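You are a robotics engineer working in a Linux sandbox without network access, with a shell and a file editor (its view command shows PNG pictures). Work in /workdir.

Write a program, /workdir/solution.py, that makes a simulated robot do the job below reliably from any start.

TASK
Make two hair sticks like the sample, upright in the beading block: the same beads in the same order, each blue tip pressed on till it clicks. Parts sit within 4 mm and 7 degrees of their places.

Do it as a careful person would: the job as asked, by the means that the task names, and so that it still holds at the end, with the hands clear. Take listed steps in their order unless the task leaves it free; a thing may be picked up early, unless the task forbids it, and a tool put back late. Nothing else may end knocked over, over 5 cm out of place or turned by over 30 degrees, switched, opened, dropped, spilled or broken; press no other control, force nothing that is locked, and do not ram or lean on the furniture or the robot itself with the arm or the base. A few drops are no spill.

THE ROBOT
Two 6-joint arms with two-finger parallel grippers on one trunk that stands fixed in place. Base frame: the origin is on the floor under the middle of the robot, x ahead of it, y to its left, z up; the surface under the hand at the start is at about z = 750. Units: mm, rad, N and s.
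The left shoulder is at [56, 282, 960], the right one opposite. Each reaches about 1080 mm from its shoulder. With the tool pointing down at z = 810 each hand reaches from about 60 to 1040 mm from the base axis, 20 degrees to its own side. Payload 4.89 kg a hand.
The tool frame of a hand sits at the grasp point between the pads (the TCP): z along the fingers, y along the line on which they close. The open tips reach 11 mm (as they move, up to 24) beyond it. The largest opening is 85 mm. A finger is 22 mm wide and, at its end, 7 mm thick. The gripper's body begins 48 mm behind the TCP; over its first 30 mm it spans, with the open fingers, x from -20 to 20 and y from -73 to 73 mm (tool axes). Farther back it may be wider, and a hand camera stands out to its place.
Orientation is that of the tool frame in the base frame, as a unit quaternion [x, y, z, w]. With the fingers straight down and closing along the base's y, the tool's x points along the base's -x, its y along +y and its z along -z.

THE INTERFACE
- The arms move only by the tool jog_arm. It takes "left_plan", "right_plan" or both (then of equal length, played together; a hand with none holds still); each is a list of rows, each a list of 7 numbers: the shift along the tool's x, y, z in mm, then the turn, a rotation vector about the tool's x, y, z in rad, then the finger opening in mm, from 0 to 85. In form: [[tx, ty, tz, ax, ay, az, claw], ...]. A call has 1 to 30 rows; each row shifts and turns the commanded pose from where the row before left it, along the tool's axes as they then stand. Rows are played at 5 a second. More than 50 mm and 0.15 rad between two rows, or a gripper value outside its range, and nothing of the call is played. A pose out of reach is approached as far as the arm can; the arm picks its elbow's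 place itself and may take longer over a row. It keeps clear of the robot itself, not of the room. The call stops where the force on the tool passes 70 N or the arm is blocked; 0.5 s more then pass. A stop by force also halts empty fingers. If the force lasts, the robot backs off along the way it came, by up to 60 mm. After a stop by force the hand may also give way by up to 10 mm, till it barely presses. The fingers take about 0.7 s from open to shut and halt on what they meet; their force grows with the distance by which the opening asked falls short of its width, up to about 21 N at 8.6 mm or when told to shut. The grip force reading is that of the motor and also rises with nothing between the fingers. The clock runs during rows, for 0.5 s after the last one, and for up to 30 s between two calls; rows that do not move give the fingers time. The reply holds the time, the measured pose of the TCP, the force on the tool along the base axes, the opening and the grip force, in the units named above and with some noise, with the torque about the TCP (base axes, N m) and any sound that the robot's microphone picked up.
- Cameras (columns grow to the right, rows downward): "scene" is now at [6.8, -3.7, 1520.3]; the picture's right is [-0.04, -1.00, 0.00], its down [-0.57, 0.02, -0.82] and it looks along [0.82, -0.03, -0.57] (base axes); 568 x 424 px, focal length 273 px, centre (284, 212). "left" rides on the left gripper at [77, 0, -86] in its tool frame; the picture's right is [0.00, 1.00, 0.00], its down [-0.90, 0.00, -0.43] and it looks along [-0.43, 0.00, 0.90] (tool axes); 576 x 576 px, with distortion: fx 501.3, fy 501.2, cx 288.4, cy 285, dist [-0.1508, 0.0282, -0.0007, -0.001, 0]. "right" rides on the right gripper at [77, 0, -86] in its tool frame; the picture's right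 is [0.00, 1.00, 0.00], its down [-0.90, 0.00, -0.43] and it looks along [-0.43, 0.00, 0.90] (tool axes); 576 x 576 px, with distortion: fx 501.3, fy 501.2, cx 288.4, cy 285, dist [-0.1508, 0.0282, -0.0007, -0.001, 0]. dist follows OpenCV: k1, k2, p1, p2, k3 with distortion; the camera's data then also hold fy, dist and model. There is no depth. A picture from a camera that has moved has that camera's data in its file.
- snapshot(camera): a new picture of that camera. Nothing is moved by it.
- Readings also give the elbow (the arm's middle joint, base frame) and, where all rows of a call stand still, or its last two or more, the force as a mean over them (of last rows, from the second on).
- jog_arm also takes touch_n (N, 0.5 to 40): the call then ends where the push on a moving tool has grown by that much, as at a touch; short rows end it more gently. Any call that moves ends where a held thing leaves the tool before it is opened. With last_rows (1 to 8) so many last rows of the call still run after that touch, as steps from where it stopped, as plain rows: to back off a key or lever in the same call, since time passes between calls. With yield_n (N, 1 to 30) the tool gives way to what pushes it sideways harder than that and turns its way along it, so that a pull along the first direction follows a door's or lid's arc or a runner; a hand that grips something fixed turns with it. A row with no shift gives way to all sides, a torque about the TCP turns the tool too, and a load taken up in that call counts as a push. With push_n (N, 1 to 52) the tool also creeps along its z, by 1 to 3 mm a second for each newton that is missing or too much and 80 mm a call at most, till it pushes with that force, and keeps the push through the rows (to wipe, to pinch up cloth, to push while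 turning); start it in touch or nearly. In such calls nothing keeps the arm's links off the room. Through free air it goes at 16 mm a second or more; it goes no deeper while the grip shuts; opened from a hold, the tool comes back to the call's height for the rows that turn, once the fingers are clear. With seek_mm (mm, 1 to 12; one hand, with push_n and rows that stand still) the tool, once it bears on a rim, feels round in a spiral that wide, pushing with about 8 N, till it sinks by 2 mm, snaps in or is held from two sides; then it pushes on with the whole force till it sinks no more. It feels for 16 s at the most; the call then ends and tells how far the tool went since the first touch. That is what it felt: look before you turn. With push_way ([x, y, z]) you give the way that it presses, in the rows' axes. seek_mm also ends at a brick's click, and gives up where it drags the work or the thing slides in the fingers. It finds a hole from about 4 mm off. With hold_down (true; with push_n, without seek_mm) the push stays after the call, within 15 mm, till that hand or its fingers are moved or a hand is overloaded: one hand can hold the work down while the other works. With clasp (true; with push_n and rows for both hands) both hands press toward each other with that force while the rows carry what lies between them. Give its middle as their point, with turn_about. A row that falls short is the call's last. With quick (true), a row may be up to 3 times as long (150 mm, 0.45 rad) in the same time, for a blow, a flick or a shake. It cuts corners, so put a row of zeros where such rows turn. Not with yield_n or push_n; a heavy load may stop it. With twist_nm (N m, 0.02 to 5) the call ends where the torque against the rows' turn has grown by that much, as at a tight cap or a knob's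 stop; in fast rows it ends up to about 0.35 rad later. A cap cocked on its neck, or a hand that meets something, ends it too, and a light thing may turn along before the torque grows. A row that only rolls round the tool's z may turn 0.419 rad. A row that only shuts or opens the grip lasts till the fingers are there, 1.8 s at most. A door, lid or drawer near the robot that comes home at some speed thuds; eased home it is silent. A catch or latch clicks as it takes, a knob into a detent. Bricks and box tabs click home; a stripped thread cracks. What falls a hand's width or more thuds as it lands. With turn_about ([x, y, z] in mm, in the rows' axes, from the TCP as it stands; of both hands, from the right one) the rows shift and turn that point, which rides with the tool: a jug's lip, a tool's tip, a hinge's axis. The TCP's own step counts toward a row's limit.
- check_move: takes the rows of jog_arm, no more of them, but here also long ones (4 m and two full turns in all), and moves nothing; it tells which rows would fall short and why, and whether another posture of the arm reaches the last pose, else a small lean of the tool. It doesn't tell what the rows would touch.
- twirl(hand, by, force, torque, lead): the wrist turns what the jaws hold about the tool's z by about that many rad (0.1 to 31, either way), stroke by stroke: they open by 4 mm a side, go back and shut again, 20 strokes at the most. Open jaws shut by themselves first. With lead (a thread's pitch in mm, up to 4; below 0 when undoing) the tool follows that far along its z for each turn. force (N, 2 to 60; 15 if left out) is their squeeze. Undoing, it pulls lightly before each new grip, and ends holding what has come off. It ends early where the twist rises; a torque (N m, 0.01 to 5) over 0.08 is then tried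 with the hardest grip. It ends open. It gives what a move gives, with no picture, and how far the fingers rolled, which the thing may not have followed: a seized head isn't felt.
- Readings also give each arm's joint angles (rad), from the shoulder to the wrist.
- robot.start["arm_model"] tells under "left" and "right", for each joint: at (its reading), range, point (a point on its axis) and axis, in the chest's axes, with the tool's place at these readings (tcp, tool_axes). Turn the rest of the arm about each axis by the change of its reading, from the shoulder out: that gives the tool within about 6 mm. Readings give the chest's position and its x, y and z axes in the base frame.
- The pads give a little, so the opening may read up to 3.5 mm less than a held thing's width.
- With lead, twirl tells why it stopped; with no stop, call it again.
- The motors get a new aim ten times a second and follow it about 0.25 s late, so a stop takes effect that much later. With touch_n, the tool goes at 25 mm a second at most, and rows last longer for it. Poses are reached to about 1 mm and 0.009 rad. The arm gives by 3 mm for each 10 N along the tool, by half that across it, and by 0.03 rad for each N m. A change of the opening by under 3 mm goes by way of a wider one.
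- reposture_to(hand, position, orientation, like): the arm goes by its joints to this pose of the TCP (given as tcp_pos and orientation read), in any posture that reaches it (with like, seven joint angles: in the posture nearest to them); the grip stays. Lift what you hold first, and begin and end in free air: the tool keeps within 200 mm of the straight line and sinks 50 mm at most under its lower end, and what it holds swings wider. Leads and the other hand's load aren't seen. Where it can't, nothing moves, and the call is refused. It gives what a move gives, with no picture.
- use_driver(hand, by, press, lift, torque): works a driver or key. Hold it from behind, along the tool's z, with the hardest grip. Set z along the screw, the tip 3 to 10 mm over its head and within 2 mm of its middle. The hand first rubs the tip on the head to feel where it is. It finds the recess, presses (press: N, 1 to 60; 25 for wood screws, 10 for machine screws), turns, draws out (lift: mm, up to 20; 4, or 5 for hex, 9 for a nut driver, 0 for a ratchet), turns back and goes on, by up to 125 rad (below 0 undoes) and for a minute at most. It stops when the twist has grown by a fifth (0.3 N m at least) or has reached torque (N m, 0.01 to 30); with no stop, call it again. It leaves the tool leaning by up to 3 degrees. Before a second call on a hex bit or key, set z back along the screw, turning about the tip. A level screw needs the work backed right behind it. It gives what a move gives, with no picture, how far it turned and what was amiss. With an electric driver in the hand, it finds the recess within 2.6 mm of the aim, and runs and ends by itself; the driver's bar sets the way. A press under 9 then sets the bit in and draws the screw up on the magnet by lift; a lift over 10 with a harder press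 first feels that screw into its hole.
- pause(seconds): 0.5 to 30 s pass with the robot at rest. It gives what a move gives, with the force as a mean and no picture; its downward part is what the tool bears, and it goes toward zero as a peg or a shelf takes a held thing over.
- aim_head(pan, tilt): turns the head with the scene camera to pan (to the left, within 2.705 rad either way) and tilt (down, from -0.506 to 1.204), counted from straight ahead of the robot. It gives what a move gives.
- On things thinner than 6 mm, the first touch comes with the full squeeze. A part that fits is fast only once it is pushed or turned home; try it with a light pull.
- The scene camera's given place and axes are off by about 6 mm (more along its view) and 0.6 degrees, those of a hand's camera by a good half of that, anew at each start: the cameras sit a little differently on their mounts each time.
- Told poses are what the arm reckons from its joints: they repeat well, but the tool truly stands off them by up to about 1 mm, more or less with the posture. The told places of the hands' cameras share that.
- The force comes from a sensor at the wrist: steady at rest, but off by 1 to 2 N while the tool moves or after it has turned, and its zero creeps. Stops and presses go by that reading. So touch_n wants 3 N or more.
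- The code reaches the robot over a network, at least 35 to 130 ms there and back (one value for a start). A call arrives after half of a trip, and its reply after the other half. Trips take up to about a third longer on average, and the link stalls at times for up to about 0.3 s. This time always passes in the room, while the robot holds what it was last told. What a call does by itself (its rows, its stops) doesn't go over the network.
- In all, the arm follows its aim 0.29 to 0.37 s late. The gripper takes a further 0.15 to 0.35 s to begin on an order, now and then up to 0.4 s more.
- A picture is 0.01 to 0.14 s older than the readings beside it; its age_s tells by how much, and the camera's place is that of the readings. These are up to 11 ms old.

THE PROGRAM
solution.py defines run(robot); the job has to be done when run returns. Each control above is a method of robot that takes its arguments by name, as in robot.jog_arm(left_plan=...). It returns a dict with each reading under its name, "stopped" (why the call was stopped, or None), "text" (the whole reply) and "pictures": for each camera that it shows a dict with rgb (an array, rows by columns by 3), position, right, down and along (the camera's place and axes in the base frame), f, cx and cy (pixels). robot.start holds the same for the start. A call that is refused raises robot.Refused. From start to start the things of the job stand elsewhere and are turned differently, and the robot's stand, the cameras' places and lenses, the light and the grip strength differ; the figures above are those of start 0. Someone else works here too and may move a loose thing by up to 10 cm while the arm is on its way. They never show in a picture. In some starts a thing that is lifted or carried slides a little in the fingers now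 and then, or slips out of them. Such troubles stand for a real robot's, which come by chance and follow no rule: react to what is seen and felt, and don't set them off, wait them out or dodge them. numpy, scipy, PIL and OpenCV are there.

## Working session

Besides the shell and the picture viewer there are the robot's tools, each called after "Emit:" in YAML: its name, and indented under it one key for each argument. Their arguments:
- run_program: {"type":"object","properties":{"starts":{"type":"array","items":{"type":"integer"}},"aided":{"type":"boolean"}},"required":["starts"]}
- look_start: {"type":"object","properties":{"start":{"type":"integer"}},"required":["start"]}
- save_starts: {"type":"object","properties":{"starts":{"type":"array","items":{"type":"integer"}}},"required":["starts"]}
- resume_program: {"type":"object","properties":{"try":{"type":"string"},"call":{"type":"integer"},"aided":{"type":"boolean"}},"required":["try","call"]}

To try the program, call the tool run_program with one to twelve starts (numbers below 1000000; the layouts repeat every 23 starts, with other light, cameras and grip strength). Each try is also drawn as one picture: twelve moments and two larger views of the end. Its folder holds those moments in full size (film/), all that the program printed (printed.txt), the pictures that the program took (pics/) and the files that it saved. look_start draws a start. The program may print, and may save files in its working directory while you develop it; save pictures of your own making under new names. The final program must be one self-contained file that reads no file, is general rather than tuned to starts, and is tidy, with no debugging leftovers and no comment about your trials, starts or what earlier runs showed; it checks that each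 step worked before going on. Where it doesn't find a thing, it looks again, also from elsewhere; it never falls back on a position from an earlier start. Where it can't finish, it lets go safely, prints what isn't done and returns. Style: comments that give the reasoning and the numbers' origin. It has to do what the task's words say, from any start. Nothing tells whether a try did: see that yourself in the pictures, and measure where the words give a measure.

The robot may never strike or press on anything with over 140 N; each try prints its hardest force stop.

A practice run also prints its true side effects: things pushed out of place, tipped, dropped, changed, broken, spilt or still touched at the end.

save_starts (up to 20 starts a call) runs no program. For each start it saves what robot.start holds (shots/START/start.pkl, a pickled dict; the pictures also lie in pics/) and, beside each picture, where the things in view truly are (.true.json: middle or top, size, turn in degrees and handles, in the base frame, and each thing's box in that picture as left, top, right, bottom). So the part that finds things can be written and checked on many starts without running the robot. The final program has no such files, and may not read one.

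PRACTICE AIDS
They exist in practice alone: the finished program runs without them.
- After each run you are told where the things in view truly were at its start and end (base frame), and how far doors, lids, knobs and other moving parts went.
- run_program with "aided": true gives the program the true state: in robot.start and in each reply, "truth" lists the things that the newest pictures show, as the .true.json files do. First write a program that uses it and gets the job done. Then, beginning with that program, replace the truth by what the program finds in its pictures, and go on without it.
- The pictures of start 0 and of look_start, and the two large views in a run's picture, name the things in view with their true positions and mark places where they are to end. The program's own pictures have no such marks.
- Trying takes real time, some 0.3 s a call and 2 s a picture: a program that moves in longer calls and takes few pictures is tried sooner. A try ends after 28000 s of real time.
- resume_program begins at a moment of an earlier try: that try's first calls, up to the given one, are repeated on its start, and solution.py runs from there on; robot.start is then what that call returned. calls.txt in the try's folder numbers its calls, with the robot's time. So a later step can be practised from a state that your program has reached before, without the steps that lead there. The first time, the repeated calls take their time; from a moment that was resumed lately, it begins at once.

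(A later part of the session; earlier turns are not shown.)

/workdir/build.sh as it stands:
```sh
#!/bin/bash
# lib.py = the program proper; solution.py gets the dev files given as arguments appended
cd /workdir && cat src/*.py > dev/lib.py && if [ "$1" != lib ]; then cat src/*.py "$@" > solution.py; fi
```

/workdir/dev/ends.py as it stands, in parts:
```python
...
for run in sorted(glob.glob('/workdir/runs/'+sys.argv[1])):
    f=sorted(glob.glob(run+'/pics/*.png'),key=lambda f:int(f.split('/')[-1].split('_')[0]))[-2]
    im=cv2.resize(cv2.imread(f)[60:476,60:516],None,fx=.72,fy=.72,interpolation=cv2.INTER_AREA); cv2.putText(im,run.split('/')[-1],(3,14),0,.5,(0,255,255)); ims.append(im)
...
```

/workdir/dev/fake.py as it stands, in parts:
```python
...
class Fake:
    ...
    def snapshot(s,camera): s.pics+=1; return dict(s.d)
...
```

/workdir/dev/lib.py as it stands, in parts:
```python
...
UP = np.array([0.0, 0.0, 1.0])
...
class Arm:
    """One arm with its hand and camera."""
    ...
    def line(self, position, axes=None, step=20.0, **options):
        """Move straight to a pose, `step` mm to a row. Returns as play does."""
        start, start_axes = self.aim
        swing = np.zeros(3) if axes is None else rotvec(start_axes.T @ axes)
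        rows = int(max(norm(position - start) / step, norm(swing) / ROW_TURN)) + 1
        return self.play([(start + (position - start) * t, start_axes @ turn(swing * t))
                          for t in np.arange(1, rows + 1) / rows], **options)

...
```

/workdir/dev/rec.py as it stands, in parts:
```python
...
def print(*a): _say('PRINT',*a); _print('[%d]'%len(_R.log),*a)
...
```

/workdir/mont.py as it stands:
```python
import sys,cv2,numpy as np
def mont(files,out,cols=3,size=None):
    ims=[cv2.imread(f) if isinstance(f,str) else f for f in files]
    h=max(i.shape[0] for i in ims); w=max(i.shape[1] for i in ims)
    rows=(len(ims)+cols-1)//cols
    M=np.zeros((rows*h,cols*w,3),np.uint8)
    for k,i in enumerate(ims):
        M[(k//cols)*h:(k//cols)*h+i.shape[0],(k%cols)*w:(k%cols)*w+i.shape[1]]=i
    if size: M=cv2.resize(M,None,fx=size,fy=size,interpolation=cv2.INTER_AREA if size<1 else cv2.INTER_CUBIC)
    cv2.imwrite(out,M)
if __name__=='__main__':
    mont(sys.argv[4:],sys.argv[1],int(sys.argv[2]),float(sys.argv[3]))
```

```bash
cd /workdir && cat src/h_plan.py; cat dev/rec.py; cat dev/tr.sh; cat dev/show.py
```

```text
# ---------------------------------------------------------------------------
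# Choosing how to hold a thing, and how to put it in place
# ---------------------------------------------------------------------------
@dataclass
class Station:
    """A hole of the block, with what stands in it."""
    hole: np.ndarray
    built: list = field(default_factory=list)  # kinds, from the stick up
    name: str = ""
    in_doubt: bool = False  # the next part was brought here, and may or may not be in place

    @property
    def beads(self):
        return [kind for kind in self.built if kind in BEADS]

    @property
    def mouth(self):
        """Where the next thing's lower end begins to go in or on."""
        return at_height(self.hole, PIN_Z if self.built else BLOCK_Z)

    @property
    def depth(self):
        """How far down it goes from there."""
        return PIN_Z - STACK_Z - sum(kind.length for kind in self.beads) if self.built else HOLE_DEPTH


@dataclass
class Grasp:
    arm: Arm
    position: np.ndarray
    axes: np.ndarray
    opening: float
    width: float
    held: Part  # in the tool frame
    final: bool  # whether the part can go in place as it is then held
    cost: float  # under 2 for a roomy grasp, over 4 for one that is not final

    LIFT = 36.0

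    @property
    def above(self):
        return self.position + self.LIFT * across(UP, self.axes[:, 1])


@dataclass
class Delivery:
    axes: np.ndarray
    lookouts: np.ndarray  # two tool positions from which the mouth is seen past the fingers
    depth: float  # how far the hand can follow the thing down


def in_tool(part, position, axes):
    return Part(part.kind, (part.centre - position) @ axes, part.axis @ axes)


def righted(axes, held):
    """The tool axes nearest to the given ones that bring a held part upright."""
    axis = axes @ held.axis
    return turn(unit(np.cross(axis, UP)) * np.arccos(np.clip(axis[..., 2:], -1, 1))) @ axes


def over(mouth, axes, held):
    """The tool's position with the held part's lower end at a mouth."""
    return mouth - axes @ held.at(-held.kind.length / 2)


def plan_delivery(arm, terrain, station, held):
    """From which side to bring a held part to a station; None if it cannot be done."""
    if abs(held.axis[1]) > 0.5:  # held by its ends
        return None
    lean = np.arctan2(held.axis[0], -held.axis[2])
    closing = heading(np.arange(0, 360, 6) * DEG)
    axes = righted(tool_axes(closing, np.full(len(closing), lean)), held)
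    start = over(station.mouth, axes, held)
    # The flatter the hand lies, the farther it must draw back to have the mouth in the picture, clear of the fingers.
    back = 20 + 150 * max(-lean - 46 * DEG, 0) if held.kind is STICK else 36 + 75 * max(lean - 38 * DEG, 0)
    behind = start + 14 * UP - back * across(axes[..., 2], UP)
    lookouts = np.stack([behind + 30 * closing, behind - 30 * closing], 1)
    hand = hand_points(2 * held.kind.radius, 2 * held.kind.radius + SLACK)
    good = np.all([arm.can_stand(terrain, position, axes, hand, 8)
                   for position in (lookouts[:, 0], lookouts[:, 1], start + 14 * UP, start)], 0)
    depths = np.linspace(0, station.depth + 3, 9)
    free = np.cumprod([arm.can_stand(terrain, start - depth * UP, axes, hand, 8) for depth in depths[1:]], 0)
    depth = depths[free.sum(0)]
    cost = arm.effort(start + 14 * UP, axes) - depth / 25
    cost[~good | (depth < min(station.depth, 40 if held.kind is STICK else 16))] = np.inf
    best = np.argmin(cost)
    return Delivery(axes[best], lookouts[best], depth[best]) if cost[best] < np.inf else None


def grips(part):
    """Tool axes for gripping a part, and the lean at which each then holds it upright (NaN: by its ends)."""
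    round_it = circle(np.zeros(3), part.axis, 1.0, 48)[:-1]
    if abs(part.axis[2]) < 0.99:  # the two level directions must be among them
        level = unit(np.cross(part.axis, UP))
        round_it = turn(np.outer(np.arange(0, 360, 7.5) * DEG, part.axis)) @ level
    closing = np.concatenate([round_it] + [[part.axis, -part.axis]] * (part.kind is not STICK))
    which, lean = grid(np.flatnonzero(abs(closing[:, 2]) < np.sin(32 * DEG)), np.arange(-46, 55, 4) * DEG)
    axes = tool_axes(closing[which], lean)
    axis = part.axis @ axes
    if part.kind in BEADS:  # either end may be on top
        axis *= np.where(axis[:, 2:] > 0, -1, 1)
    return axes, axis, np.where(abs(axis[:, 1]) > 0.5, np.nan, np.arctan2(axis[:, 0], -axis[:, 2]))


def plan_grasp(arms, terrain, part, station, station_terrain):
    """The best way to take a part, or None. If need be it is one that only serves to set it down anew."""
    variants = [(part, part.kind.grip)]
    if part.kind is STICK:  # by the shaft or the pin
        variants += [(part, height) for height in (0, 40, -25, 60, -50)]
    else:  # a little askew; the pads will square it up
        askew = unit(circle(part.axis, part.axis, np.tan(10 * DEG), 6)[1:])
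        variants += [(replace(part, axis=axis), part.kind.grip) for axis in askew]
    for variant, height in variants:
        if grasp := best_grasp(arms, terrain, variant, height, station, station_terrain):
            return grasp
    return None


def best_grasp(arms, terrain, part, height, station, station_terrain):
    """The best grasp of a part at a height above its centre, or None."""
    kind, spot = part.kind, part.at(height)
    axes, held_axes, upright_lean = grips(part)
    by_ends = np.isnan(upright_lean)
    widths = np.where(by_ends, kind.length, 2 * np.interp(height, *kind.profile.T))
    # A stick goes in with the camera under the hand, where it sees the point. At 38 degrees
    # the other way the camera looks right down a bead's bore, and measures its place best.
    ideal, least, most = np.array((-46, -58, -40) if kind is STICK else (38, 20, 66)) * DEG
    final = (upright_lean > least) & (upright_lean < most) & (height == kind.grip)
    base_cost = (np.where(final, 5 * (upright_lean - ideal) ** 2, 4.0) + 1.5 * by_ends + 3 * abs(axes[:, 2, 1])
                 + ~final * (1 + axes[:, 2, 2]))
    base_cost += sum(1.5 * (abs(axes[..., 1] @ closing) > np.cos(20 * DEG)) for closing in part.tried)

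    # A leaning pad reaches down to a low part with one corner only. Take as much of the pad as there is room for.
    cost, positions, openings = np.full(len(axes), np.inf), np.zeros((len(axes), 3)), np.zeros(len(axes))
    in_reach = np.any([arm.posture(spot - 30 * axes[..., 2], axes).stretch < STRETCH_LIMIT + 15 for arm in arms], 0)
    clearances = ((SLACK, 8, 0), (SLACK, 3, 0.3), (8, 2, 0.8), (5, 1, 1.6))
    for width, (slack, margin, tightness) in itertools.product(set(widths), clearances):
        some = np.flatnonzero((widths == width) & in_reach)
        tips = np.concatenate([box_points(hand_boxes(width + gap)[0], 3) for gap in (0, slack)])
        offsets = placed(tips, np.zeros(3), axes[some]).astype(np.float32)
        for inset, corner in itertools.product((6, 4.5, 3.5, 2.8, 2.2), (0, 0.5, 1)):
            on_pad = np.zeros((len(some), 3)) + (0, 0, finger_reach(width) - inset)
            on_pad[:, 0] = -np.sign(axes[some, 2, 0]) * corner * (PAD_HALF_WIDTH - inset - 0.5)
            tool = np.where(by_ends[some, None], part.centre, spot) - dot(axes[some], on_pad[:, None])
            price = base_cost[some] + tightness + 8 / inset ** 2 + 0.1 * corner
            better = price < cost[some]
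            for stride in (23, 1):  # a few points rule out most
                room = terrain.headroom(offsets[better, ::stride] + tool[better, None], margin)
                better[better] = room.min(1) > 0.7
            for table, value in ((cost, price), (positions, tool), (openings, np.full(len(some), width + slack))):
                table[some[better]] = value[better]

    options, above = [], positions + Grasp.LIFT * across(UP, axes[..., 1])
    for arm, opening, (margin, tightness) in itertools.product(arms, set(openings) - {0}, ((6, 0), (2, 1.5))):
        some = np.flatnonzero(openings == opening)
        some = some[arm.can_stand(terrain, positions[some], axes[some], hand_points(opening, fingertips=False), margin)]
        some = some[arm.can_stand(terrain, above[some], axes[some], hand_points(opening), margin)]
        prices = (cost[some] + tightness + arm.effort(positions[some], axes[some]) + 0.3 * arm.parked
                  + 0.5 * terrain.hides(spot, above[some] + axes[some] @ CAMERA_PLACE, 10, 5))
        options += [(price + extra, arm, k, extra == 0 and final[k])
                    for price, k in zip(prices, some) for extra in (0, 4)]

    deliverable = {}
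    for price, arm, k, direct in sorted(options, key=lambda option: option[0]):
        held = replace(in_tool(part, positions[k], axes[k]), axis=held_axes[k])
        key = arm, np.round(upright_lean[k] / (2 * DEG))
        if direct and key not in deliverable:
            deliverable[key] = plan_delivery(arm, station_terrain, station, held) is not None
        if not direct or deliverable[key]:
            return Grasp(arm, positions[k], axes[k], openings[k], widths[k], held, direct, price)
    return None


def plan_set_down(arm, terrain, spots):
    """A pose that leaves the held part at one of some free spots, well placed for the next grip."""
    held = arm.held
    facing, lean = grid(np.arange(0, 360, 10) * DEG, np.arange(-46, 47, 2) * DEG)
    axes = tool_axes(heading(facing), lean)
    axis = axes @ held.axis
    tilt = np.arccos(np.clip(abs(axis[:, 2]) if held.kind in BEADS else axis[:, 2], -1, 1)) / DEG
    centre_height = held.kind.extent(axis, -UP)
    fingers = placed(box_points(hand_boxes(arm.gap)[0], 40) - held.centre, np.zeros(3), axes)
    drop = np.maximum(1 - fingers[..., 2].min(1) - centre_height, 0)
    for spot in spots:
        # Standing is best. A lying thing is gripped from its upper end, so that end should face the arm.
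        lying = 2.5 + abs(tilt - 90) / 5 - axis @ across(arm.shoulder - spot, UP)
        positions = spot + (centre_height + drop)[:, None] * UP - axes @ held.centre
        cost = (lying if held.kind is STICK else np.minimum(lying, tilt / 6)) + drop / 1.5 + arm.effort(positions, axes)
        good = (arm.can_stand(terrain, positions, axes, hand_points(arm.gap + SLACK, fingertips=False), 4)
                & arm.can_stand(terrain, positions + Grasp.LIFT * UP, axes, arm.bulk, 4)
                & (terrain.headroom(placed(held.surface[::5], positions, axes), 8).min(1) > -0.5)
                & (cost < cost.min() + 1.2))
        if good.any():
            best = np.flatnonzero(good)[np.argmin(cost[good])]
            return positions[best], axes[best]
    raise Setback(f"there is no free spot for the {held.kind.name}")




# ---- development recorder and tracer (not part of the final program)
import pickle as _pickle, time as _time, traceback as _tb, sys as _sys
np.set_printoptions(precision=2,suppress=True,linewidth=200)
_T=[]
def _say(*a): _T.append('[%d] '%len(_R.log)+' '.join(str(x) for x in a))
_N={'red bead':'barrel bead','white bead':'disc bead','green bead':'round bead','yellow bead':'small bead','blue tip':'pointed tip','stick':'hair stick'}
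def _err(x):
    e=next((e for e in _R.log[::-1] if e[0]=='snapshot'),None)
    if not e or not e[3].get('truth'): return ''
    t=e[3]['truth']; t=t.get('things',[]) if isinstance(t,dict) else t; c,a=x.centre,x.axis
    if norm(c)<200: arm=[m for m in _ARMS if m.name==e[2]['camera']][0]; c,a=arm.position+arm.axes@c,arm.axes@a
    t=[y for y in t if y['name']==_N.get(x.kind.name) and 'centre' in y]
    if not t: return ''
    y=min(t,key=lambda y:norm(c-y['centre'])); return f" ERR={(c-y['centre']).round(1)} tilt {np.degrees(np.arccos(np.clip(a[2],-1,1))):.0f}/{y.get('tilt')}"
_ARMS=[]; _ai=Arm.__init__
def _ai2(s,*a): _ai(s,*a); _ARMS.append(s)
Arm.__init__=_ai2
def _f(x):
    if isinstance(x,Part): return f'{x.kind.name} c={x.centre} a={x.axis} cl={x.clarity:.2f} cr={x.credit:.2f}'+_err(x)
    if isinstance(x,Grasp): return f'{x.arm.name} p={x.position} z={x.axes[:,2]} y={x.axes[:,1]} open={x.opening} final={x.final} held={x.held.centre} {x.held.axis}'
    if isinstance(x,Delivery): return f'z={x.axes[:,2]} depth={x.depth:.0f}'
    if isinstance(x,Kind): return x.name
    if isinstance(x,(tuple,list)): return '('+'; '.join(_f(y) for y in x)+')'
    return f'{x:.2f}' if isinstance(x,float) else str(x)
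def _trace(owner,name,extra=None):
    f=owner[name] if isinstance(owner,dict) else getattr(owner,name)
    def g(*a,**k):
        t=_time.process_time()
        try: r=f(*a,**k)
        except Setback as e: _say(name,'SETBACK',e); raise
        _say(name,_f(r),extra(*a) if extra else '','%.1fs'%(_time.process_time()-t)); return r
    if isinstance(owner,dict): owner[name]=g
    else: setattr(owner,name,g)
for _n in 'plan_grasp fit_held fit_pin sight_mouth read_stick solve_mount set_down line_up fit_upright_tip has_arrived slide_in press_home refind'.split(): _trace(globals(),_n)
_trace(globals(),'lower',lambda a,*r:f'F={a.force} stopped={a.reply["stopped"]}')
_p0=take_hold
def take_hold(*a):
    g=_p0(*a); _say('pick',f'gap={g.arm.gap} held={g.arm.held.centre}'); return g
_print=print
def print(*a): _say('PRINT',*a); _print('[%d]'%len(_R.log),*a)
_trace(Bench,'examine',lambda b,g:'guess '+_f(g))
_trace(Bench,'survey',lambda b:'\n   '+'\n   '.join(_f(p) for p in b.loose))
_pg=plan_grasp; _dumps=[]
def plan_grasp(arms,terrain,part,station,st):
    g=_pg(arms,terrain,part,station,st)
    if (g is None or not g.final) and len(_dumps)<8:
        _dumps.append(1); np.savez_compressed('plan%d.npz'%len(_R.log),h=terrain.heights,sh=st.heights,kind=part.kind.name,c=part.centre,a=part.axis,hole=station.hole,built=[k.name for k in station.built])
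    return g
class Rec:
    def __init__(s,robot):
        s._r=robot; s.start=robot.start; s.Refused=robot.Refused; s.log=[]
    def __getattr__(s,n):
        f=getattr(s._r,n)
        def g(**k):
            d=f(**k); fr=_sys._getframe(1); st=[]
            while fr and fr.f_code.co_name!='run': st.append(fr.f_code.co_name); fr=fr.f_back
            s.log.append((n,'/'.join(x for x in st[::-1] if x!='g'),k,{a:b if a!='pictures' else {c:{u:v for u,v in p.items() if u!='rgb'} for c,p in b.items()} for a,b in d.items()}))
            if d.get('stopped') and 'touch' not in d['stopped']: _say('STOPPED',s.log[-1][1],d['stopped'])
            if 'heard' in d.get('text',''): _say('HEARD',s.log[-1][1],[l for l in d['text'].splitlines() if 'heard' in l])
            return d
        return g
_run=run
def run(robot):
    global _R
    _R=robot=Rec(robot); t=_time.process_time(); w=_time.strftime('%H:%M')
    try: _run(robot)
    except BaseException: print(_tb.format_exc()[-1500:])
    finally:
        print('calls',len(robot.log),'cpu %.0f'%(_time.process_time()-t),w,_time.strftime('%H:%M'))
        open('trace.txt','w').write('\n'.join(_T)+'\n')
        _pickle.dump((robot.log,{a:b for a,b in robot.start.items() if a!='pictures'},{a.name:(a.mount,a.balance) for a in _ARMS}),open('log.pkl','wb'))
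#!/bin/bash
# tr.sh RUN from to [grep]
grep '^\[' /workdir/runs/$1/trace.txt | sed 's/ guess.*//; s/  */ /g; s/ [0-9.]*s$//; s/\(\.[0-9]\)[0-9]\( [-0-9. ]*\] a=\)/\1\2/; s/ (left hand).*//; s/ (right hand).*//; s/insist\///' | awk -F'[][]' -v a=$2 -v b=$3 '$2>=a && $2<=b' | grep -E "${4:-.}" | cut -c1-${W:-190}
# show.py RUN from to : calls with pose, force ; pics: show.py RUN pics n1 n2 ... (call numbers of snapshots)
import sys; sys.path.insert(0,'/workdir/dev'); sys.path.insert(0,'/workdir')
from replay import *
from mont import mont
run=glob.glob(f'/workdir/runs/{sys.argv[1]}')[0]; log=pickle.load(open(run+'/log.pkl','rb'))[0]
snaps={n+1:f for n,f in zip([n for n,e in enumerate(log) if e[0]=='snapshot'],pictures(run))}
if sys.argv[2]=='pics':
    z=float(sys.argv[3]); ims=[]
    for n in map(int,sys.argv[4:]):
        n=max(k for k in snaps if k<=n); im=cv2.resize(cv2.imread(snaps[n]),None,fx=z,fy=z,interpolation=cv2.INTER_AREA); cv2.putText(im,str(n),(3,14),0,.5,(0,255,255)); ims.append(im)
    mont(ims,'/tmp/m.png',min(len(ims),int(2.7/z)))
else:
    for n in range(int(sys.argv[2]),min(int(sys.argv[3]),len(log))+1):
        name,tag,k,d=log[n-1]
        if name=='snapshot': print(n,'snap',k['camera']); continue
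        h='left' if 'left_plan' in k else 'right'
        print(n,'%.0f'%d['time'],'/'.join(tag.split('/')[-3:-1]),h[0],len(k.get(h+'_plan',[])),d[h+'_tcp_pos'],'F',d[h+'_ft_force'],'gap',d[h+'_finger_gap'],d['stopped'] or '',[l for l in d['text'].splitlines() if not re.match(r'(left|right|time|chest|head)',l)] or '')
```

```bash
cd /workdir && cat > dev/pv.py <<'EOF'
# pv.py RUN scale n... : pictures by call number, for runs without the recorder
import sys,glob,cv2,json,numpy as np
sys.path.insert(0,'/workdir')
from mont import mont
run=glob.glob('/workdir/runs/'+sys.argv[1])[0]
calls=[int(l.split()[0]) for l in open(run+'/calls.txt') if l.strip().endswith('snapshot')]
pics=sorted([f for f in glob.glob(run+'/pics/*.png') if not f.split('/')[-1].startswith('000')],key=lambda f:int(f.split('/')[-1].split('_')[0]))
snaps=dict(zip(calls,pics)); z=float(sys.argv[2]); ims=[]
assert len(calls)==len(pics),(len(calls),len(pics))
for n in map(int,sys.argv[3:]):
    n=max(k for k in snaps if k<=n); im=cv2.resize(cv2.imread(snaps[n]),None,fx=z,fy=z,interpolation=cv2.INTER_AREA); cv2.putText(im,str(n),(3,14),0,.5,(0,255,255)); ims.append(im); print(n,snaps[n])
mont(ims,'/tmp/m.png',min(len(ims),int(2.7/z)))
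EOF
python3 dev/pv.py 025_start283 0.66 510 518 522 527 534 536 552 557 559 561 564 586; sed -n 490,516p runs/025_start283/calls.txt | tr '\n' ';'
```

```text
509 /workdir/runs/025_start283/pics/558_left.png
518 /workdir/runs/025_start283/pics/568_right.png
522 /workdir/runs/025_start283/pics/572_right.png
527 /workdir/runs/025_start283/pics/577_right.png
534 /workdir/runs/025_start283/pics/584_right.png
536 /workdir/runs/025_start283/pics/586_right.png
552 /workdir/runs/025_start283/pics/603_right.png
557 /workdir/runs/025_start283/pics/608_right.png
559 /workdir/runs/025_start283/pics/610_right.png
561 /workdir/runs/025_start283/pics/612_right.png
564 /workdir/runs/025_start283/pics/615_right.png
586 /workdir/runs/025_start283/pics/638_left.png
490 1056.6 s jog_arm;491 1056.7 s snapshot;492 1059.0 s jog_arm;493 1059.1 s snapshot;494 1062.1 s jog_arm;495 1063.5 s jog_arm;496 1063.6 s snapshot;497 1065.0 s jog_arm;498 1066.4 s jog_arm;499 1066.5 s snapshot;500 1070.7 s jog_arm;501 1072.1 s jog_arm;502 1073.8 s jog_arm;503 1075.4 s jog_arm;504 1082.7 s jog_arm;505 1084.1 s jog_arm;506 1085.9 s jog_arm;507 1086.1 s snapshot;508 1087.6 s jog_arm;509 1087.7 s snapshot;510 1089.1 s jog_arm;511 1089.2 s snapshot;512 1095.8 s jog_arm;513 1100.4 s jog_arm;514 1100.5 s snapshot;515 1102.2 s jog_arm;516 1102.3 s snapshot;
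```

View /tmp/m.png

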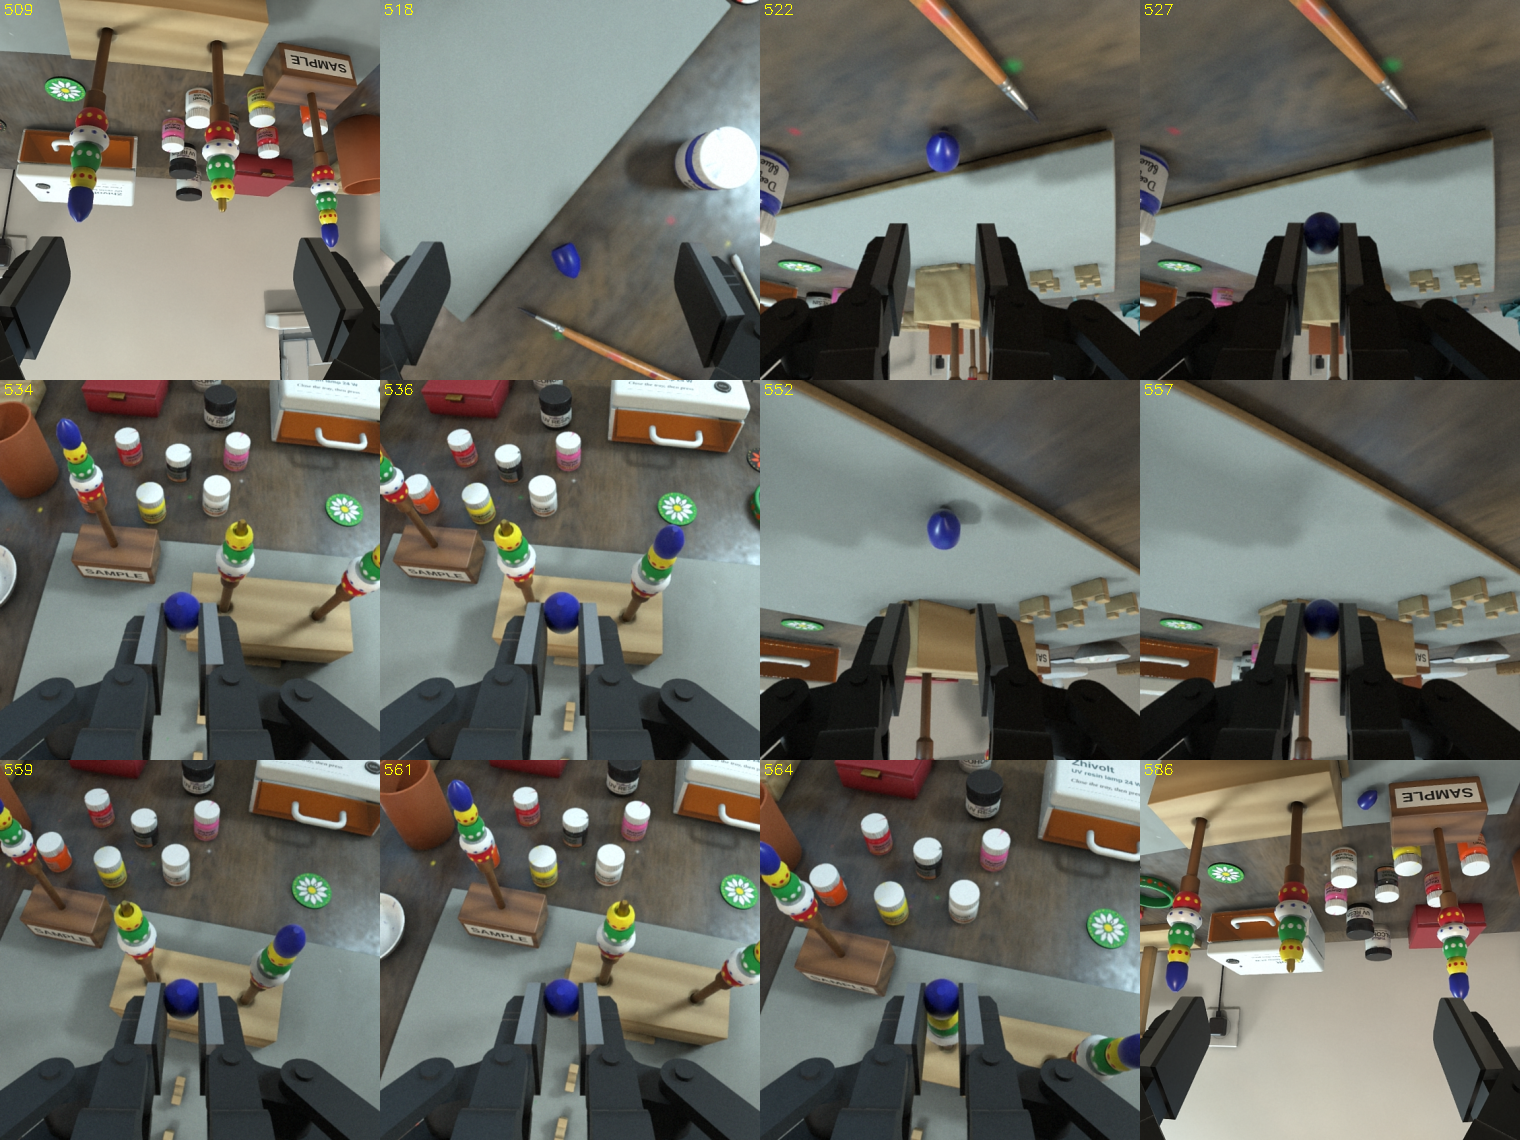

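```bash
cd /workdir && cat > dev/t_press.py <<'EOF'


def run(robot):
    np.set_printoptions(precision=2, suppress=True, linewidth=200)
    arm = Arm(robot, "right"); arm.claw = 0.0
    def tr():
        d = robot.snapshot(camera="right")
        t = d.get("truth") or []
        t = t.get('things', []) if isinstance(t, dict) else t
        for y in t:
            if y['name'] in ('pointed tip', 'small bead') and y['centre'][1] > 150: print('    ', {k: v for k, v in y.items() if k != 'box'})
    print(arm.position, arm.axes[:, 2], arm.axes[:, 1], arm.force, arm.gap); tr()
    for i in range(15):
        arm.line(arm.aim[0] - 1.5 * UP, step=0.8)
        print(i, arm.position, arm.axes[:, 2], arm.force, arm.gap, [l for l in arm.reply['text'].splitlines() if 'heard' in l], arm.reply['stopped']); tr()
EOF
./build.sh dev/t_press.py
```

```text
(no output)
```

Emit:
resume_program:
  try: "025_start283"
  call: 565
  aided: true

```text
start 283: the program ran to its end; ended at 1228 s after 31 calls; force stops 0; side effects: stick tip is still touched; picture: runs/026_start283/film.png
truly, at the start (base frame, mm): hair stick middle [795.0, 150.0, 774.0], turned 0.0 degrees; barrel bead middle [932.0, 365.0, 765.0], turned 25.0 degrees; disc bead middle [759.0, 81.0, 760.0], turned -17.0 degrees; round bead middle [860.0, 14.0, 765.0], turned -170.0 degrees; hair stick middle [842.0, 150.0, 774.0], turned 0.0 degrees; barrel bead middle [942.0, 11.0, 765.0], turned 103.0 degrees; round bead middle [983.0, 66.0, 765.0], turned -81.0 degrees; small bead middle [870.0, -147.0, 756.0], turned -50.0 degrees; pointed tip middle [744.0, 33.0, 757.0], turned -58.0 degrees; pointed tip middle [833.0, -102.0, 757.0], turned 155.0 degrees; wooden liner brush middle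 [815.0, -195.0, 753.0], turned 103.0 degrees; cotton bud middle [885.0, -210.0, 752.0], turned 70.0 degrees; blue paint jar lid middle [925.0, -125.0, 785.0], turned -80.0 degrees; cotton bud middle [908.0, -235.0, 752.0], turned 81.0 degrees; blue paint jar middle [925.0, -125.0, 768.0], turned -80.0 degrees; necklace middle [922.0, -312.0, 752.0], turned -90.0 degrees
truly, at the end (base frame, mm): hair stick middle [925.0, 190.0, 850.0], turned 35.0 degrees; barrel bead middle [925.0, 190.0, 882.0], turned 56.0 degrees; disc bead middle [923.0, 108.0, 895.0], turned 88.0 degrees; round bead middle [925.0, 191.0, 907.0], turned 174.0 degrees; small bead middle [923.0, 107.0, 921.0], turned -73.0 degrees; hair stick middle [924.0, 108.0, 850.0], turned 20.0 degrees; barrel bead middle [924.0, 108.0, 883.0], turned 111.0 degrees; disc bead middle [925.0, 191.0, 894.0], turned 94.0 degrees; round bead middle [923.0, 107.0, 907.0], turned 17.0 degrees; small bead middle [925.0, 191.0, 920.0], turned -17.0 degrees; pointed tip middle [923.0, 107.0, 936.0], turned -145.0 degrees; pointed tip middle [925.0, 191.0, 936.0], turned -59.0 degrees; beading block middle [925.0, 150.0, 784.0], turned -90.0 degrees; small project board middle [890.0, 150.0, 762.0], turned -90.0 degrees; sample middle [982.0, 300.0, 852.0], turned -90.0 degrees; white paint jar lid middle [1072.0, 205.0, 785.0], turned -98.0 degrees
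truly, parts that move: banding wheel turns from 0 (shut) to 360 (open) degrees: -0 at the start, -0 to -0 on the way, -0 at the end
6] [0.5 0.2 8.1] 13.2 [] None
     {'name': 'small bead', 'centre': [926.0, 191.0, 921.0], 'size': [15.0, 15.0, 12.0], 'yaw': -19.0, 'tilt': 1, 'foot_top_z': [915.0, 927.0]}
     {'name': 'pointed tip', 'centre': [926.0, 191.0, 940.0], 'size': [14.0, 14.0, 19.0], 'yaw': -61.0, 'tilt': 1, 'foot_top_z': [930.0, 949.0]}
9 [908.9 186.9 945.5] [ 0.73  0.16 -0.66] [0.2 0.1 9.3] 13.2 [] None
     {'name': 'small bead', 'centre': [926.0, 191.0, 921.0], 'size': [15.0, 15.0, 12.0], 'yaw': -19.0, 'tilt': 1, 'foot_top_z': [915.0, 927.0]}
     {'name': 'pointed tip', 'centre': [926.0, 191.0, 939.0], 'size': [14.0, 14.0, 19.0], 'yaw': -61.0, 'tilt': 1, 'foot_top_z': [930.0, 949.0]}
10 [908.7 187.2 942.3] [ 0.73  0.16 -0.66] [-0.1  0.1  8.7] 13.2 ['heard: snap'] None
     {'name': 'small bead', 'centre': [926.0, 191.0, 921.0], 'size': [15.0, 15.0, 12.0], 'yaw': -19.0, 'tilt': 0, 'foot_top_z': [915.0, 927.0]}
     {'name': 'pointed tip', 'centre': [926.0, 191.0, 936.0], 'size': [14.0, 14.0, 19.0], 'yaw': -61.0, 'tilt': 1, 'foot_top_z': [927.0, 946.0]}
11 [908.6 187.3 942.1] [ 0.73  0.16 -0.66] [ 0.2  0.2 10. ] 13.2 [] None
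     {'name': 'small bead', 'centre': [926.0, 191.0, 920.0], 'size': [15.0, 15.0, 12.0], 'yaw': -19.0, 'tilt': 1, 'foot_top_z': [914.0, 927.0]}
     {'name': 'pointed tip', 'centre': [926.0, 191.0, 936.0], 'size': [14.0, 14.0, 19.0], 'yaw': -61.0, 'tilt': 1, 'foot_top_z': [926.0, 946.0]}
12 [908.8 186.9 941.9] [ 0.74  0.16 -0.66] [ 0.   0.4 11.1] 13.2 [] None
     {'name': 'small bead', 'centre': [926.0, 191.0, 920.0], 'size': [15.0, 15.0, 12.0], 'yaw': -19.0, 'tilt': 1, 'foot_top_z': [914.0, 926.0]}
     {'name': 'pointed tip', 'centre': [926.0, 190.0, 936.0], 'size': [14.0, 14.0, 19.0], 'yaw': -60.0, 'tilt': 1, 'foot_top_z': [926.0, 945.0]}
13 [908.8 187.4 941.4] [ 0.74  0.16 -0.66] [ 0.2  0.  13. ] 13.2 [] None
     {'name': 'small bead', 'centre': [926.0, 191.0, 920.0], 'size': [15.0, 15.0, 12.0], 'yaw': -18.0, 'tilt': 0, 'foot_top_z': [914.0, 926.0]}
     {'name': 'pointed tip', 'centre': [926.0, 191.0, 936.0], 'size': [14.0, 14.0, 19.0], 'yaw': -59.0, 'tilt': 0, 'foot_top_z': [926.0, 945.0]}
14 [907.6 187.1 941.4] [ 0.74  0.16 -0.65] [ 0.1  0.  14.9] 13.2 [] None
     {'name': 'small bead', 'centre': [925.0, 191.0, 920.0], 'size': [15.0, 15.0, 12.0], 'yaw': -17.0, 'tilt': 0, 'foot_top_z': [914.0, 926.0]}
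     {'name': 'pointed tip', 'centre': [925.0, 191.0, 936.0], 'size': [14.0, 14.0, 19.0], 'yaw': -59.0, 'tilt': 0, 'foot_top_z': [926.0, 945.0]}
```

```bash
cd /workdir && ./build.sh && grep -v "small bead" runs/026_start283/printed.txt | cut -c1-150 | sed "s/'size.*'tilt'/tilt/"; ls runs/025_start283/film
```

```text
[909.6 186.7 954.2] [ 0.73  0.16 -0.67] [ 0.21 -0.98 -0.  ] [-0.2  0.4  0.2] 13.6
     {'name': 'pointed tip', 'centre': [926.0, 190.0, 948.0], tilt: 1, 'foot_top_z': [938.0, 957.0]}
0 [909.4 186.7 952.6] [ 0.73  0.16 -0.67] [-0.1 -0.3  0. ] 13.6 [] None
     {'name': 'pointed tip', 'centre': [926.0, 190.0, 946.0], tilt: 1, 'foot_top_z': [936.0, 956.0]}
1 [909.5 186.8 951. ] [ 0.73  0.16 -0.67] [0.2 0.2 0. ] 13.6 [] None
     {'name': 'pointed tip', 'centre': [926.0, 190.0, 944.0], tilt: 1, 'foot_top_z': [935.0, 954.0]}
2 [909.4 186.7 949.8] [ 0.73  0.16 -0.67] [-0.5  0.1  0.9] 13.6 [] None
     {'name': 'pointed tip', 'centre': [926.0, 190.0, 943.0], tilt: 1, 'foot_top_z': [934.0, 953.0]}
3 [909.5 186.9 948.8] [ 0.73  0.16 -0.67] [0.2 0.4 2.6] 13.6 [] None
     {'name': 'pointed tip', 'centre': [926.0, 190.0, 942.0], tilt: 1, 'foot_top_z': [933.0, 952.0]}
4 [909.3 186.9 948.5] [ 0.73  0.16 -0.67] [-0.1  0.1  3.7] 13.6 [] None
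     {'name': 'pointed tip', 'centre': [926.0, 190.0, 942.0], tilt: 1, 'foot_top_z': [932.0, 952.0]}
5 [908.9 186.8 947.8] [ 0.73  0.16 -0.66] [0.2 0.1 5.8] 13.6 [] None
     {'name': 'pointed tip', 'centre': [926.0, 190.0, 942.0], tilt: 1, 'foot_top_z': [932.0, 951.0]}
6 [908.9 187.  947. ] [ 0.73  0.16 -0.66] [0.  0.1 6. ] 13.2 [] None
     {'name': 'pointed tip', 'centre': [926.0, 191.0, 941.0], tilt: 1, 'foot_top_z': [931.0, 950.0]}
7 [908.8 187.1 946.7] [ 0.73  0.16 -0.66] [ 0.1 -0.1  7. ] 13.2 [] None
     {'name': 'pointed tip', 'centre': [926.0, 191.0, 940.0], tilt: 1, 'foot_top_z': [931.0, 950.0]}
8 [909.  187.5 946.1] [ 0.73  0.16 -0.66] [0.5 0.2 8.1] 13.2 [] None
     {'name': 'pointed tip', 'centre': [926.0, 191.0, 940.0], tilt: 1, 'foot_top_z': [930.0, 949.0]}
9 [908.9 186.9 945.5] [ 0.73  0.16 -0.66] [0.2 0.1 9.3] 13.2 [] None
     {'name': 'pointed tip', 'centre': [926.0, 191.0, 939.0], tilt: 1, 'foot_top_z': [930.0, 949.0]}
10 [908.7 187.2 942.3] [ 0.73  0.16 -0.66] [-0.1  0.1  8.7] 13.2 ['heard: snap'] None
     {'name': 'pointed tip', 'centre': [926.0, 191.0, 936.0], tilt: 1, 'foot_top_z': [927.0, 946.0]}
11 [908.6 187.3 942.1] [ 0.73  0.16 -0.66] [ 0.2  0.2 10. ] 13.2 [] None
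     {'name': 'pointed tip', 'centre': [926.0, 191.0, 936.0], tilt: 1, 'foot_top_z': [926.0, 946.0]}
12 [908.8 186.9 941.9] [ 0.74  0.16 -0.66] [ 0.   0.4 11.1] 13.2 [] None
     {'name': 'pointed tip', 'centre': [926.0, 190.0, 936.0], tilt: 1, 'foot_top_z': [926.0, 945.0]}
13 [908.8 187.4 941.4] [ 0.74  0.16 -0.66] [ 0.2  0.  13. ] 13.2 [] None
     {'name': 'pointed tip', 'centre': [926.0, 191.0, 936.0], tilt: 0, 'foot_top_z': [926.0, 945.0]}
14 [907.6 187.1 941.4] [ 0.74  0.16 -0.65] [ 0.1  0.  14.9] 13.2 [] None
     {'name': 'pointed tip', 'centre': [925.0, 191.0, 936.0], tilt: 0, 'foot_top_z': [926.0, 945.0]}
00_0s.png
01_44s.png
02_96s.png
03_148s.png
04_220s.png
05_332s.png
06_464s.png
07_644s.png
08_887s.png
09_1038s.png
10_1215s.png
11_1364s.png
```

```bash
cd /workdir && W=200 dev/tr.sh 024_start255 515 625 'fit_held|plan_grasp|sight_mouth|press|PRINT|HEARD|pick|STOP'; python3 dev/show.py 024_start255 534 572 | cut -c1-130
```

```text
[519] plan_grasp right p=[809.99 -23.72 785.59] z=[ 0.27 0.34 -0.9 ] y=[ 0.78 -0.62 0. ] open=25.91794871794872 final=True held=[-4.9 0. 17.74] [ 0.44 0. -0.9 ]
[525] pick gap=13.9 held=[-5.27 -0. 17.57]
[527] fit_held blue tip c=[-5.2 -0.22 17.57] a=[ 0.44 -0. -0.9 ] cl=2.37 cr=0.00
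[532] sight_mouth [825.48 188.88 935.64]
[532] fit_held blue tip c=[-5.3 -0.32 17.67] a=[ 0.45 -0.01 -0.89] cl=2.26 cr=0.00
[535] fit_held blue tip c=[-5.2 -0.2 17.7 ] a=[ 0.45 -0. -0.9 ] cl=2.39 cr=0.00
[549] press_home False
[550] PRINT Trying again: the blue tip did not go in place.
[554] sight_mouth [822.66 183.77 935.36]
[554] fit_held blue tip c=[-3.8 -0.27 18.12] a=[ 0.41 -0.01 -0.91] cl=2.06 cr=0.00
[557] fit_held blue tip c=[-3.8 -0.3 17.75] a=[ 0.4 -0.01 -0.92] cl=2.00 cr=0.00
[570] press_home False
[571] PRINT Trying again: the blue tip did not go in place.
[572] fit_held blue tip c=[-3.7 -0.28 17.45] a=[ 0.38 -0.01 -0.92] cl=2.26 cr=0.00
[576] STOPPED make_sticks/add/set_down/line/play stopped in row 8
[585] plan_grasp left p=[696.71 33.11 785.83] z=[-0.23 -0.57 -0.79] y=[ 0.93 -0.38 0. ] open=25.91794871794872 final=True held=[ 9.02 -0. 19.51] [ 0.81 -0. -0.59]
[593] pick gap=13.9 held=[ 8.89 0. 19.08]
[595] fit_held blue tip c=[ 8.9 0.01 19.29] a=[ 0.8 0.02 -0.61] cl=1.89 cr=0.00
[599] sight_mouth [825.95 194.07 935.11]
[599] fit_held blue tip c=[ 9.0 0.09 19.02] a=[ 0.81 -0.01 -0.58] cl=2.47 cr=0.00
[602] fit_held blue tip c=[ 9.3 -0.11 18.51] a=[ 0.84 -0.02 -0.54] cl=2.40 cr=0.00
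[605] fit_held blue tip c=[ 9.4 -0.11 18.35] a=[ 0.85 -0.01 -0.53] cl=2.35 cr=0.00
[614] HEARD make_sticks/add/put_in_place/press_home/line/play ['heard: snap']
[617] press_home True
534 1135 line_up/line r 3 [824.6, 187.2, 966.4] F [0.2, 0.0, 0.2] gap 13.9  
535 snap right
536 1137 lower/line r 3 [824.8, 187.1, 964.4] F [0.2, 0.0, -0.3] gap 13.9  
537 1138 press_home/line r 2 [824.7, 187.2, 962.8] F [0.5, -0.3, 0.1] gap 13.9  
538 1139 press_home/line r 2 [824.6, 187.1, 962.0] F [0.3, -0.6, 1.7] gap 13.9  
539 1141 press_home/line r 2 [824.4, 186.9, 961.7] F [0.3, -0.6, 4.3] gap 13.9  
540 1142 press_home/line r 2 [824.3, 186.8, 961.6] F [0.6, -0.5, 5.4] gap 13.9  
541 1143 press_home/line r 2 [824.8, 187.0, 960.4] F [0.2, -0.1, 7.1] gap 13.9  
542 1144 press_home/line r 2 [824.8, 187.0, 959.0] F [0.6, 1.0, 6.7] gap 13.9  
543 1145 press_home/line r 2 [824.8, 187.7, 954.0] F [0.7, 1.6, 1.2] gap 13.7  
544 1147 press_home/line r 2 [825.1, 188.0, 952.0] F [0.6, 1.4, 0.3] gap 13.7  
545 1148 press_home/line r 2 [824.6, 188.0, 951.3] F [1.1, 2.2, 1.8] gap 13.7  
546 1149 press_home/line r 2 [824.8, 187.8, 950.5] F [1.0, 2.0, 3.7] gap 13.7  
547 1150 press_home/line r 2 [824.9, 187.8, 950.1] F [1.2, 2.4, 5.5] gap 13.7  
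548 1151 press_home/line r 2 [824.9, 187.8, 949.2] F [1.0, 1.9, 6.0] gap 13.7  
549 1152 press_home/line r 1 [825.7, 189.1, 949.3] F [0.2, 1.2, 3.0] gap 13.7  
550 1154 put_in_place/line r 3 [824.7, 187.5, 976.5] F [0.1, -0.7, -0.7] gap 13.7  
551 1156 line_up/travel r 6 [781.2, 171.1, 976.0] F [0.3, -0.2, -0.2] gap 13.7  
552 snap right
553 1159 line_up/travel r 7 [833.0, 141.2, 976.2] F [0.1, 0.1, -0.1] gap 13.9  
554 snap right
555 1161 line_up/line r 4 [821.2, 179.9, 974.3] F [0.5, -0.7, -0.4] gap 13.9  
556 1163 line_up/line r 3 [821.4, 179.8, 965.5] F [-0.4, 0.3, 0.6] gap 13.9  
557 snap right
558 1164 lower/line r 3 [821.2, 180.1, 963.6] F [0.0, -0.2, 0.1] gap 13.9  
559 1166 press_home/line r 2 [821.2, 179.9, 961.9] F [0.7, -0.3, 1.3] gap 13.9  
560 1167 press_home/line r 2 [821.2, 179.8, 961.5] F [0.0, -0.5, 2.9] gap 13.9  
561 1168 press_home/line r 2 [821.6, 179.9, 961.1] F [-0.2, -0.5, 4.7] gap 13.9  
562 1169 press_home/line r 2 [821.2, 180.6, 960.9] F [0.0, -0.2, 5.8] gap 13.9  
563 1171 press_home/line r 2 [821.4, 180.5, 955.7] F [0.0, -0.9, 0.4] gap 13.9  
564 1172 press_home/line r 2 [821.1, 180.2, 954.1] F [0.0, -1.1, 0.7] gap 13.9  
565 1173 press_home/line r 2 [821.1, 180.1, 953.3] F [-0.2, -1.0, 2.3] gap 13.9  
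566 1174 press_home/line r 2 [820.6, 180.2, 951.1] F [-0.5, -1.3, 0.5] gap 13.9  
567 1175 press_home/line r 2 [821.0, 180.7, 950.0] F [-0.6, -1.9, 0.6] gap 13.9  
568 1177 press_home/line r 2 [821.5, 180.4, 949.0] F [-1.2, -2.5, 2.5] gap 13.9  
569 1178 press_home/line r 2 [821.2, 180.3, 948.5] F [-1.1, -2.3, 2.8] gap 13.9  
570 1179 press_home/line r 1 [821.8, 180.9, 948.6] F [-1.1, -2.7, 2.5] gap 13.9  
571 1180 put_in_place/line r 3 [821.3, 180.8, 975.7] F [0.0, -0.5, -0.5] gap 13.9  
572 snap right
```

```bash
cd /workdir && W=200 dev/tr.sh 024_start260 525 590 'fit_held|plan_grasp|sight_mouth|press|PRINT|HEARD|pick|STOP'; python3 dev/show.py 024_start260 540 580 | cut -c1-130
```

```text
[525] plan_grasp right p=[ 830.83 -106.25 777.86] z=[ 0.27 0.56 -0.79] y=[-0.9 0.43 0. ] open=25.91794871794872 final=True held=[ 8.91 -0. 19.38] [ 0.77 0. -0.64]
[532] pick gap=13.6 held=[ 9.51 -0. 19.98]
[534] fit_held blue tip c=[ 8.3 0.1 18.85] a=[ 0.85 0.01 -0.53] cl=2.50 cr=0.00
[539] sight_mouth [923.3 192.52 936.12]
[539] fit_held blue tip c=[ 8.4 0.25 18.9 ] a=[ 0.78 0. -0.63] cl=2.28 cr=0.00
[542] fit_held blue tip c=[ 8.5 0.2 18.84] a=[ 0.78 -0. -0.63] cl=2.52 cr=0.00
[554] press_home False
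[555] PRINT Trying again: the blue tip did not go in place.
[559] sight_mouth [922.12 188.24 935.23]
[559] fit_held blue tip c=[ 8.6 0.19 18.35] a=[ 0.83 0.01 -0.56] cl=2.83 cr=0.00
[562] fit_held blue tip c=[ 8.8 0.27 18.64] a=[ 0.81 0.01 -0.59] cl=2.24 cr=0.00
[573] HEARD make_sticks/add/put_in_place/press_home/line/play ['heard: snap']
[576] press_home True
540 1109 line_up/line r 5 [904.4, 188.2, 963.6] F [1.9, 2.9, -5.3] gap 13.6  
541 1110 line_up/line r 3 [904.5, 188.1, 954.7] F [0.3, 0.0, 0.3] gap 13.6  
542 snap right
543 1111 lower/line r 3 [904.6, 188.3, 952.7] F [-0.2, -0.6, 0.6] gap 13.6  
544 1112 press_home/line r 2 [904.5, 188.0, 950.8] F [0.4, -0.6, 0.6] gap 13.6  
545 1113 press_home/line r 2 [904.3, 188.1, 949.7] F [0.1, -0.5, 0.6] gap 13.6  
546 1114 press_home/line r 2 [904.4, 188.2, 948.9] F [-0.3, -0.5, 2.9] gap 13.6  
547 1115 press_home/line r 2 [904.2, 188.2, 948.8] F [-0.4, -0.4, 3.9] gap 13.6  
548 1116 press_home/line r 2 [904.6, 188.6, 948.6] F [0.0, -0.5, 6.7] gap 13.6  
549 1118 press_home/line r 2 [904.4, 188.7, 948.5] F [0.2, -0.7, 8.5] gap 13.6  
550 1118 press_home/line r 2 [904.0, 188.9, 948.3] F [0.1, -0.7, 9.9] gap 13.6  
551 1120 press_home/line r 2 [903.7, 189.2, 948.3] F [0.0, -0.8, 10.7] gap 13.6  
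552 1121 press_home/line r 2 [904.2, 189.2, 948.1] F [0.5, -1.0, 13.6] gap 13.6  
553 1122 press_home/line r 2 [904.0, 188.5, 948.0] F [0.6, -0.9, 15.7] gap 13.6  
554 1122 press_home/line r 1 [903.8, 188.6, 948.7] F [0.3, -0.7, 3.7] gap 13.6  
555 1124 put_in_place/line r 2 [904.7, 188.6, 964.6] F [0.3, -0.8, -0.1] gap 13.6  
556 1126 line_up/travel r 7 [848.3, 203.7, 963.6] F [0.2, -0.3, 0.9] gap 13.6  
557 snap right
558 1128 line_up/travel r 7 [859.5, 144.6, 963.8] F [0.0, -0.2, 0.7] gap 13.6  
559 snap right
560 1131 line_up/line r 5 [903.1, 184.1, 960.1] F [0.1, 0.0, 0.2] gap 13.6  
561 1132 line_up/line r 3 [903.2, 184.1, 950.9] F [0.9, -0.1, 0.0] gap 13.6  
562 snap right
563 1134 lower/line r 3 [902.2, 183.8, 948.9] F [-0.2, 0.4, 0.4] gap 13.6  
564 1135 press_home/line r 2 [901.9, 183.7, 947.8] F [-0.2, 1.2, 0.4] gap 13.6  
565 1136 press_home/line r 2 [902.1, 183.6, 946.6] F [0.0, 0.7, 2.0] gap 13.6  
566 1137 press_home/line r 2 [901.7, 183.7, 945.6] F [0.0, 0.5, 3.4] gap 13.6  
567 1138 press_home/line r 2 [901.6, 183.8, 945.4] F [0.4, 0.4, 3.7] gap 13.6  
568 1139 press_home/line r 2 [901.5, 184.1, 944.7] F [0.1, 0.2, 5.1] gap 13.6  
569 1140 press_home/line r 2 [901.6, 184.1, 943.8] F [-0.4, -0.1, 6.8] gap 13.6  
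570 1141 press_home/line r 2 [902.2, 183.6, 943.5] F [0.1, -0.1, 7.6] gap 13.6  
571 1142 press_home/line r 2 [901.8, 183.8, 943.0] F [0.0, -0.3, 8.1] gap 13.6  
572 1143 press_home/line r 2 [901.6, 184.0, 942.4] F [-0.4, -0.2, 9.3] gap 13.6  
573 1144 press_home/line r 2 [902.1, 183.8, 939.5] F [-0.2, -0.7, 7.5] gap 13.6  ['heard: snap']
574 1145 press_home/line r 2 [901.6, 183.9, 939.2] F [-0.2, -0.5, 9.1] gap 13.6  
575 1146 press_home/line r 2 [901.4, 183.5, 938.9] F [0.2, -0.3, 11.0] gap 13.6  
576 1147 press_home/line r 1 [901.5, 183.2, 939.4] F [-0.1, 1.5, 1.1] gap 13.6  
577 1148 set_claw/settle r 2 [901.6, 182.8, 939.3] F [0.0, 0.7, -0.7] gap 26.5  
578 1150 put_in_place/line r 3 [902.3, 183.2, 962.8] F [0.9, 0.8, -0.5] gap 26.5  
579 1157 park/travel r 29 [461.3, -420.8, 1091.8] F [-0.4, -1.2, 1.7] gap 26.5  
580 1162 photograph/travel l 20 [845.2, 168.6, 978.2] F [2.0, 0.6, -0.7] gap 85.3  
```

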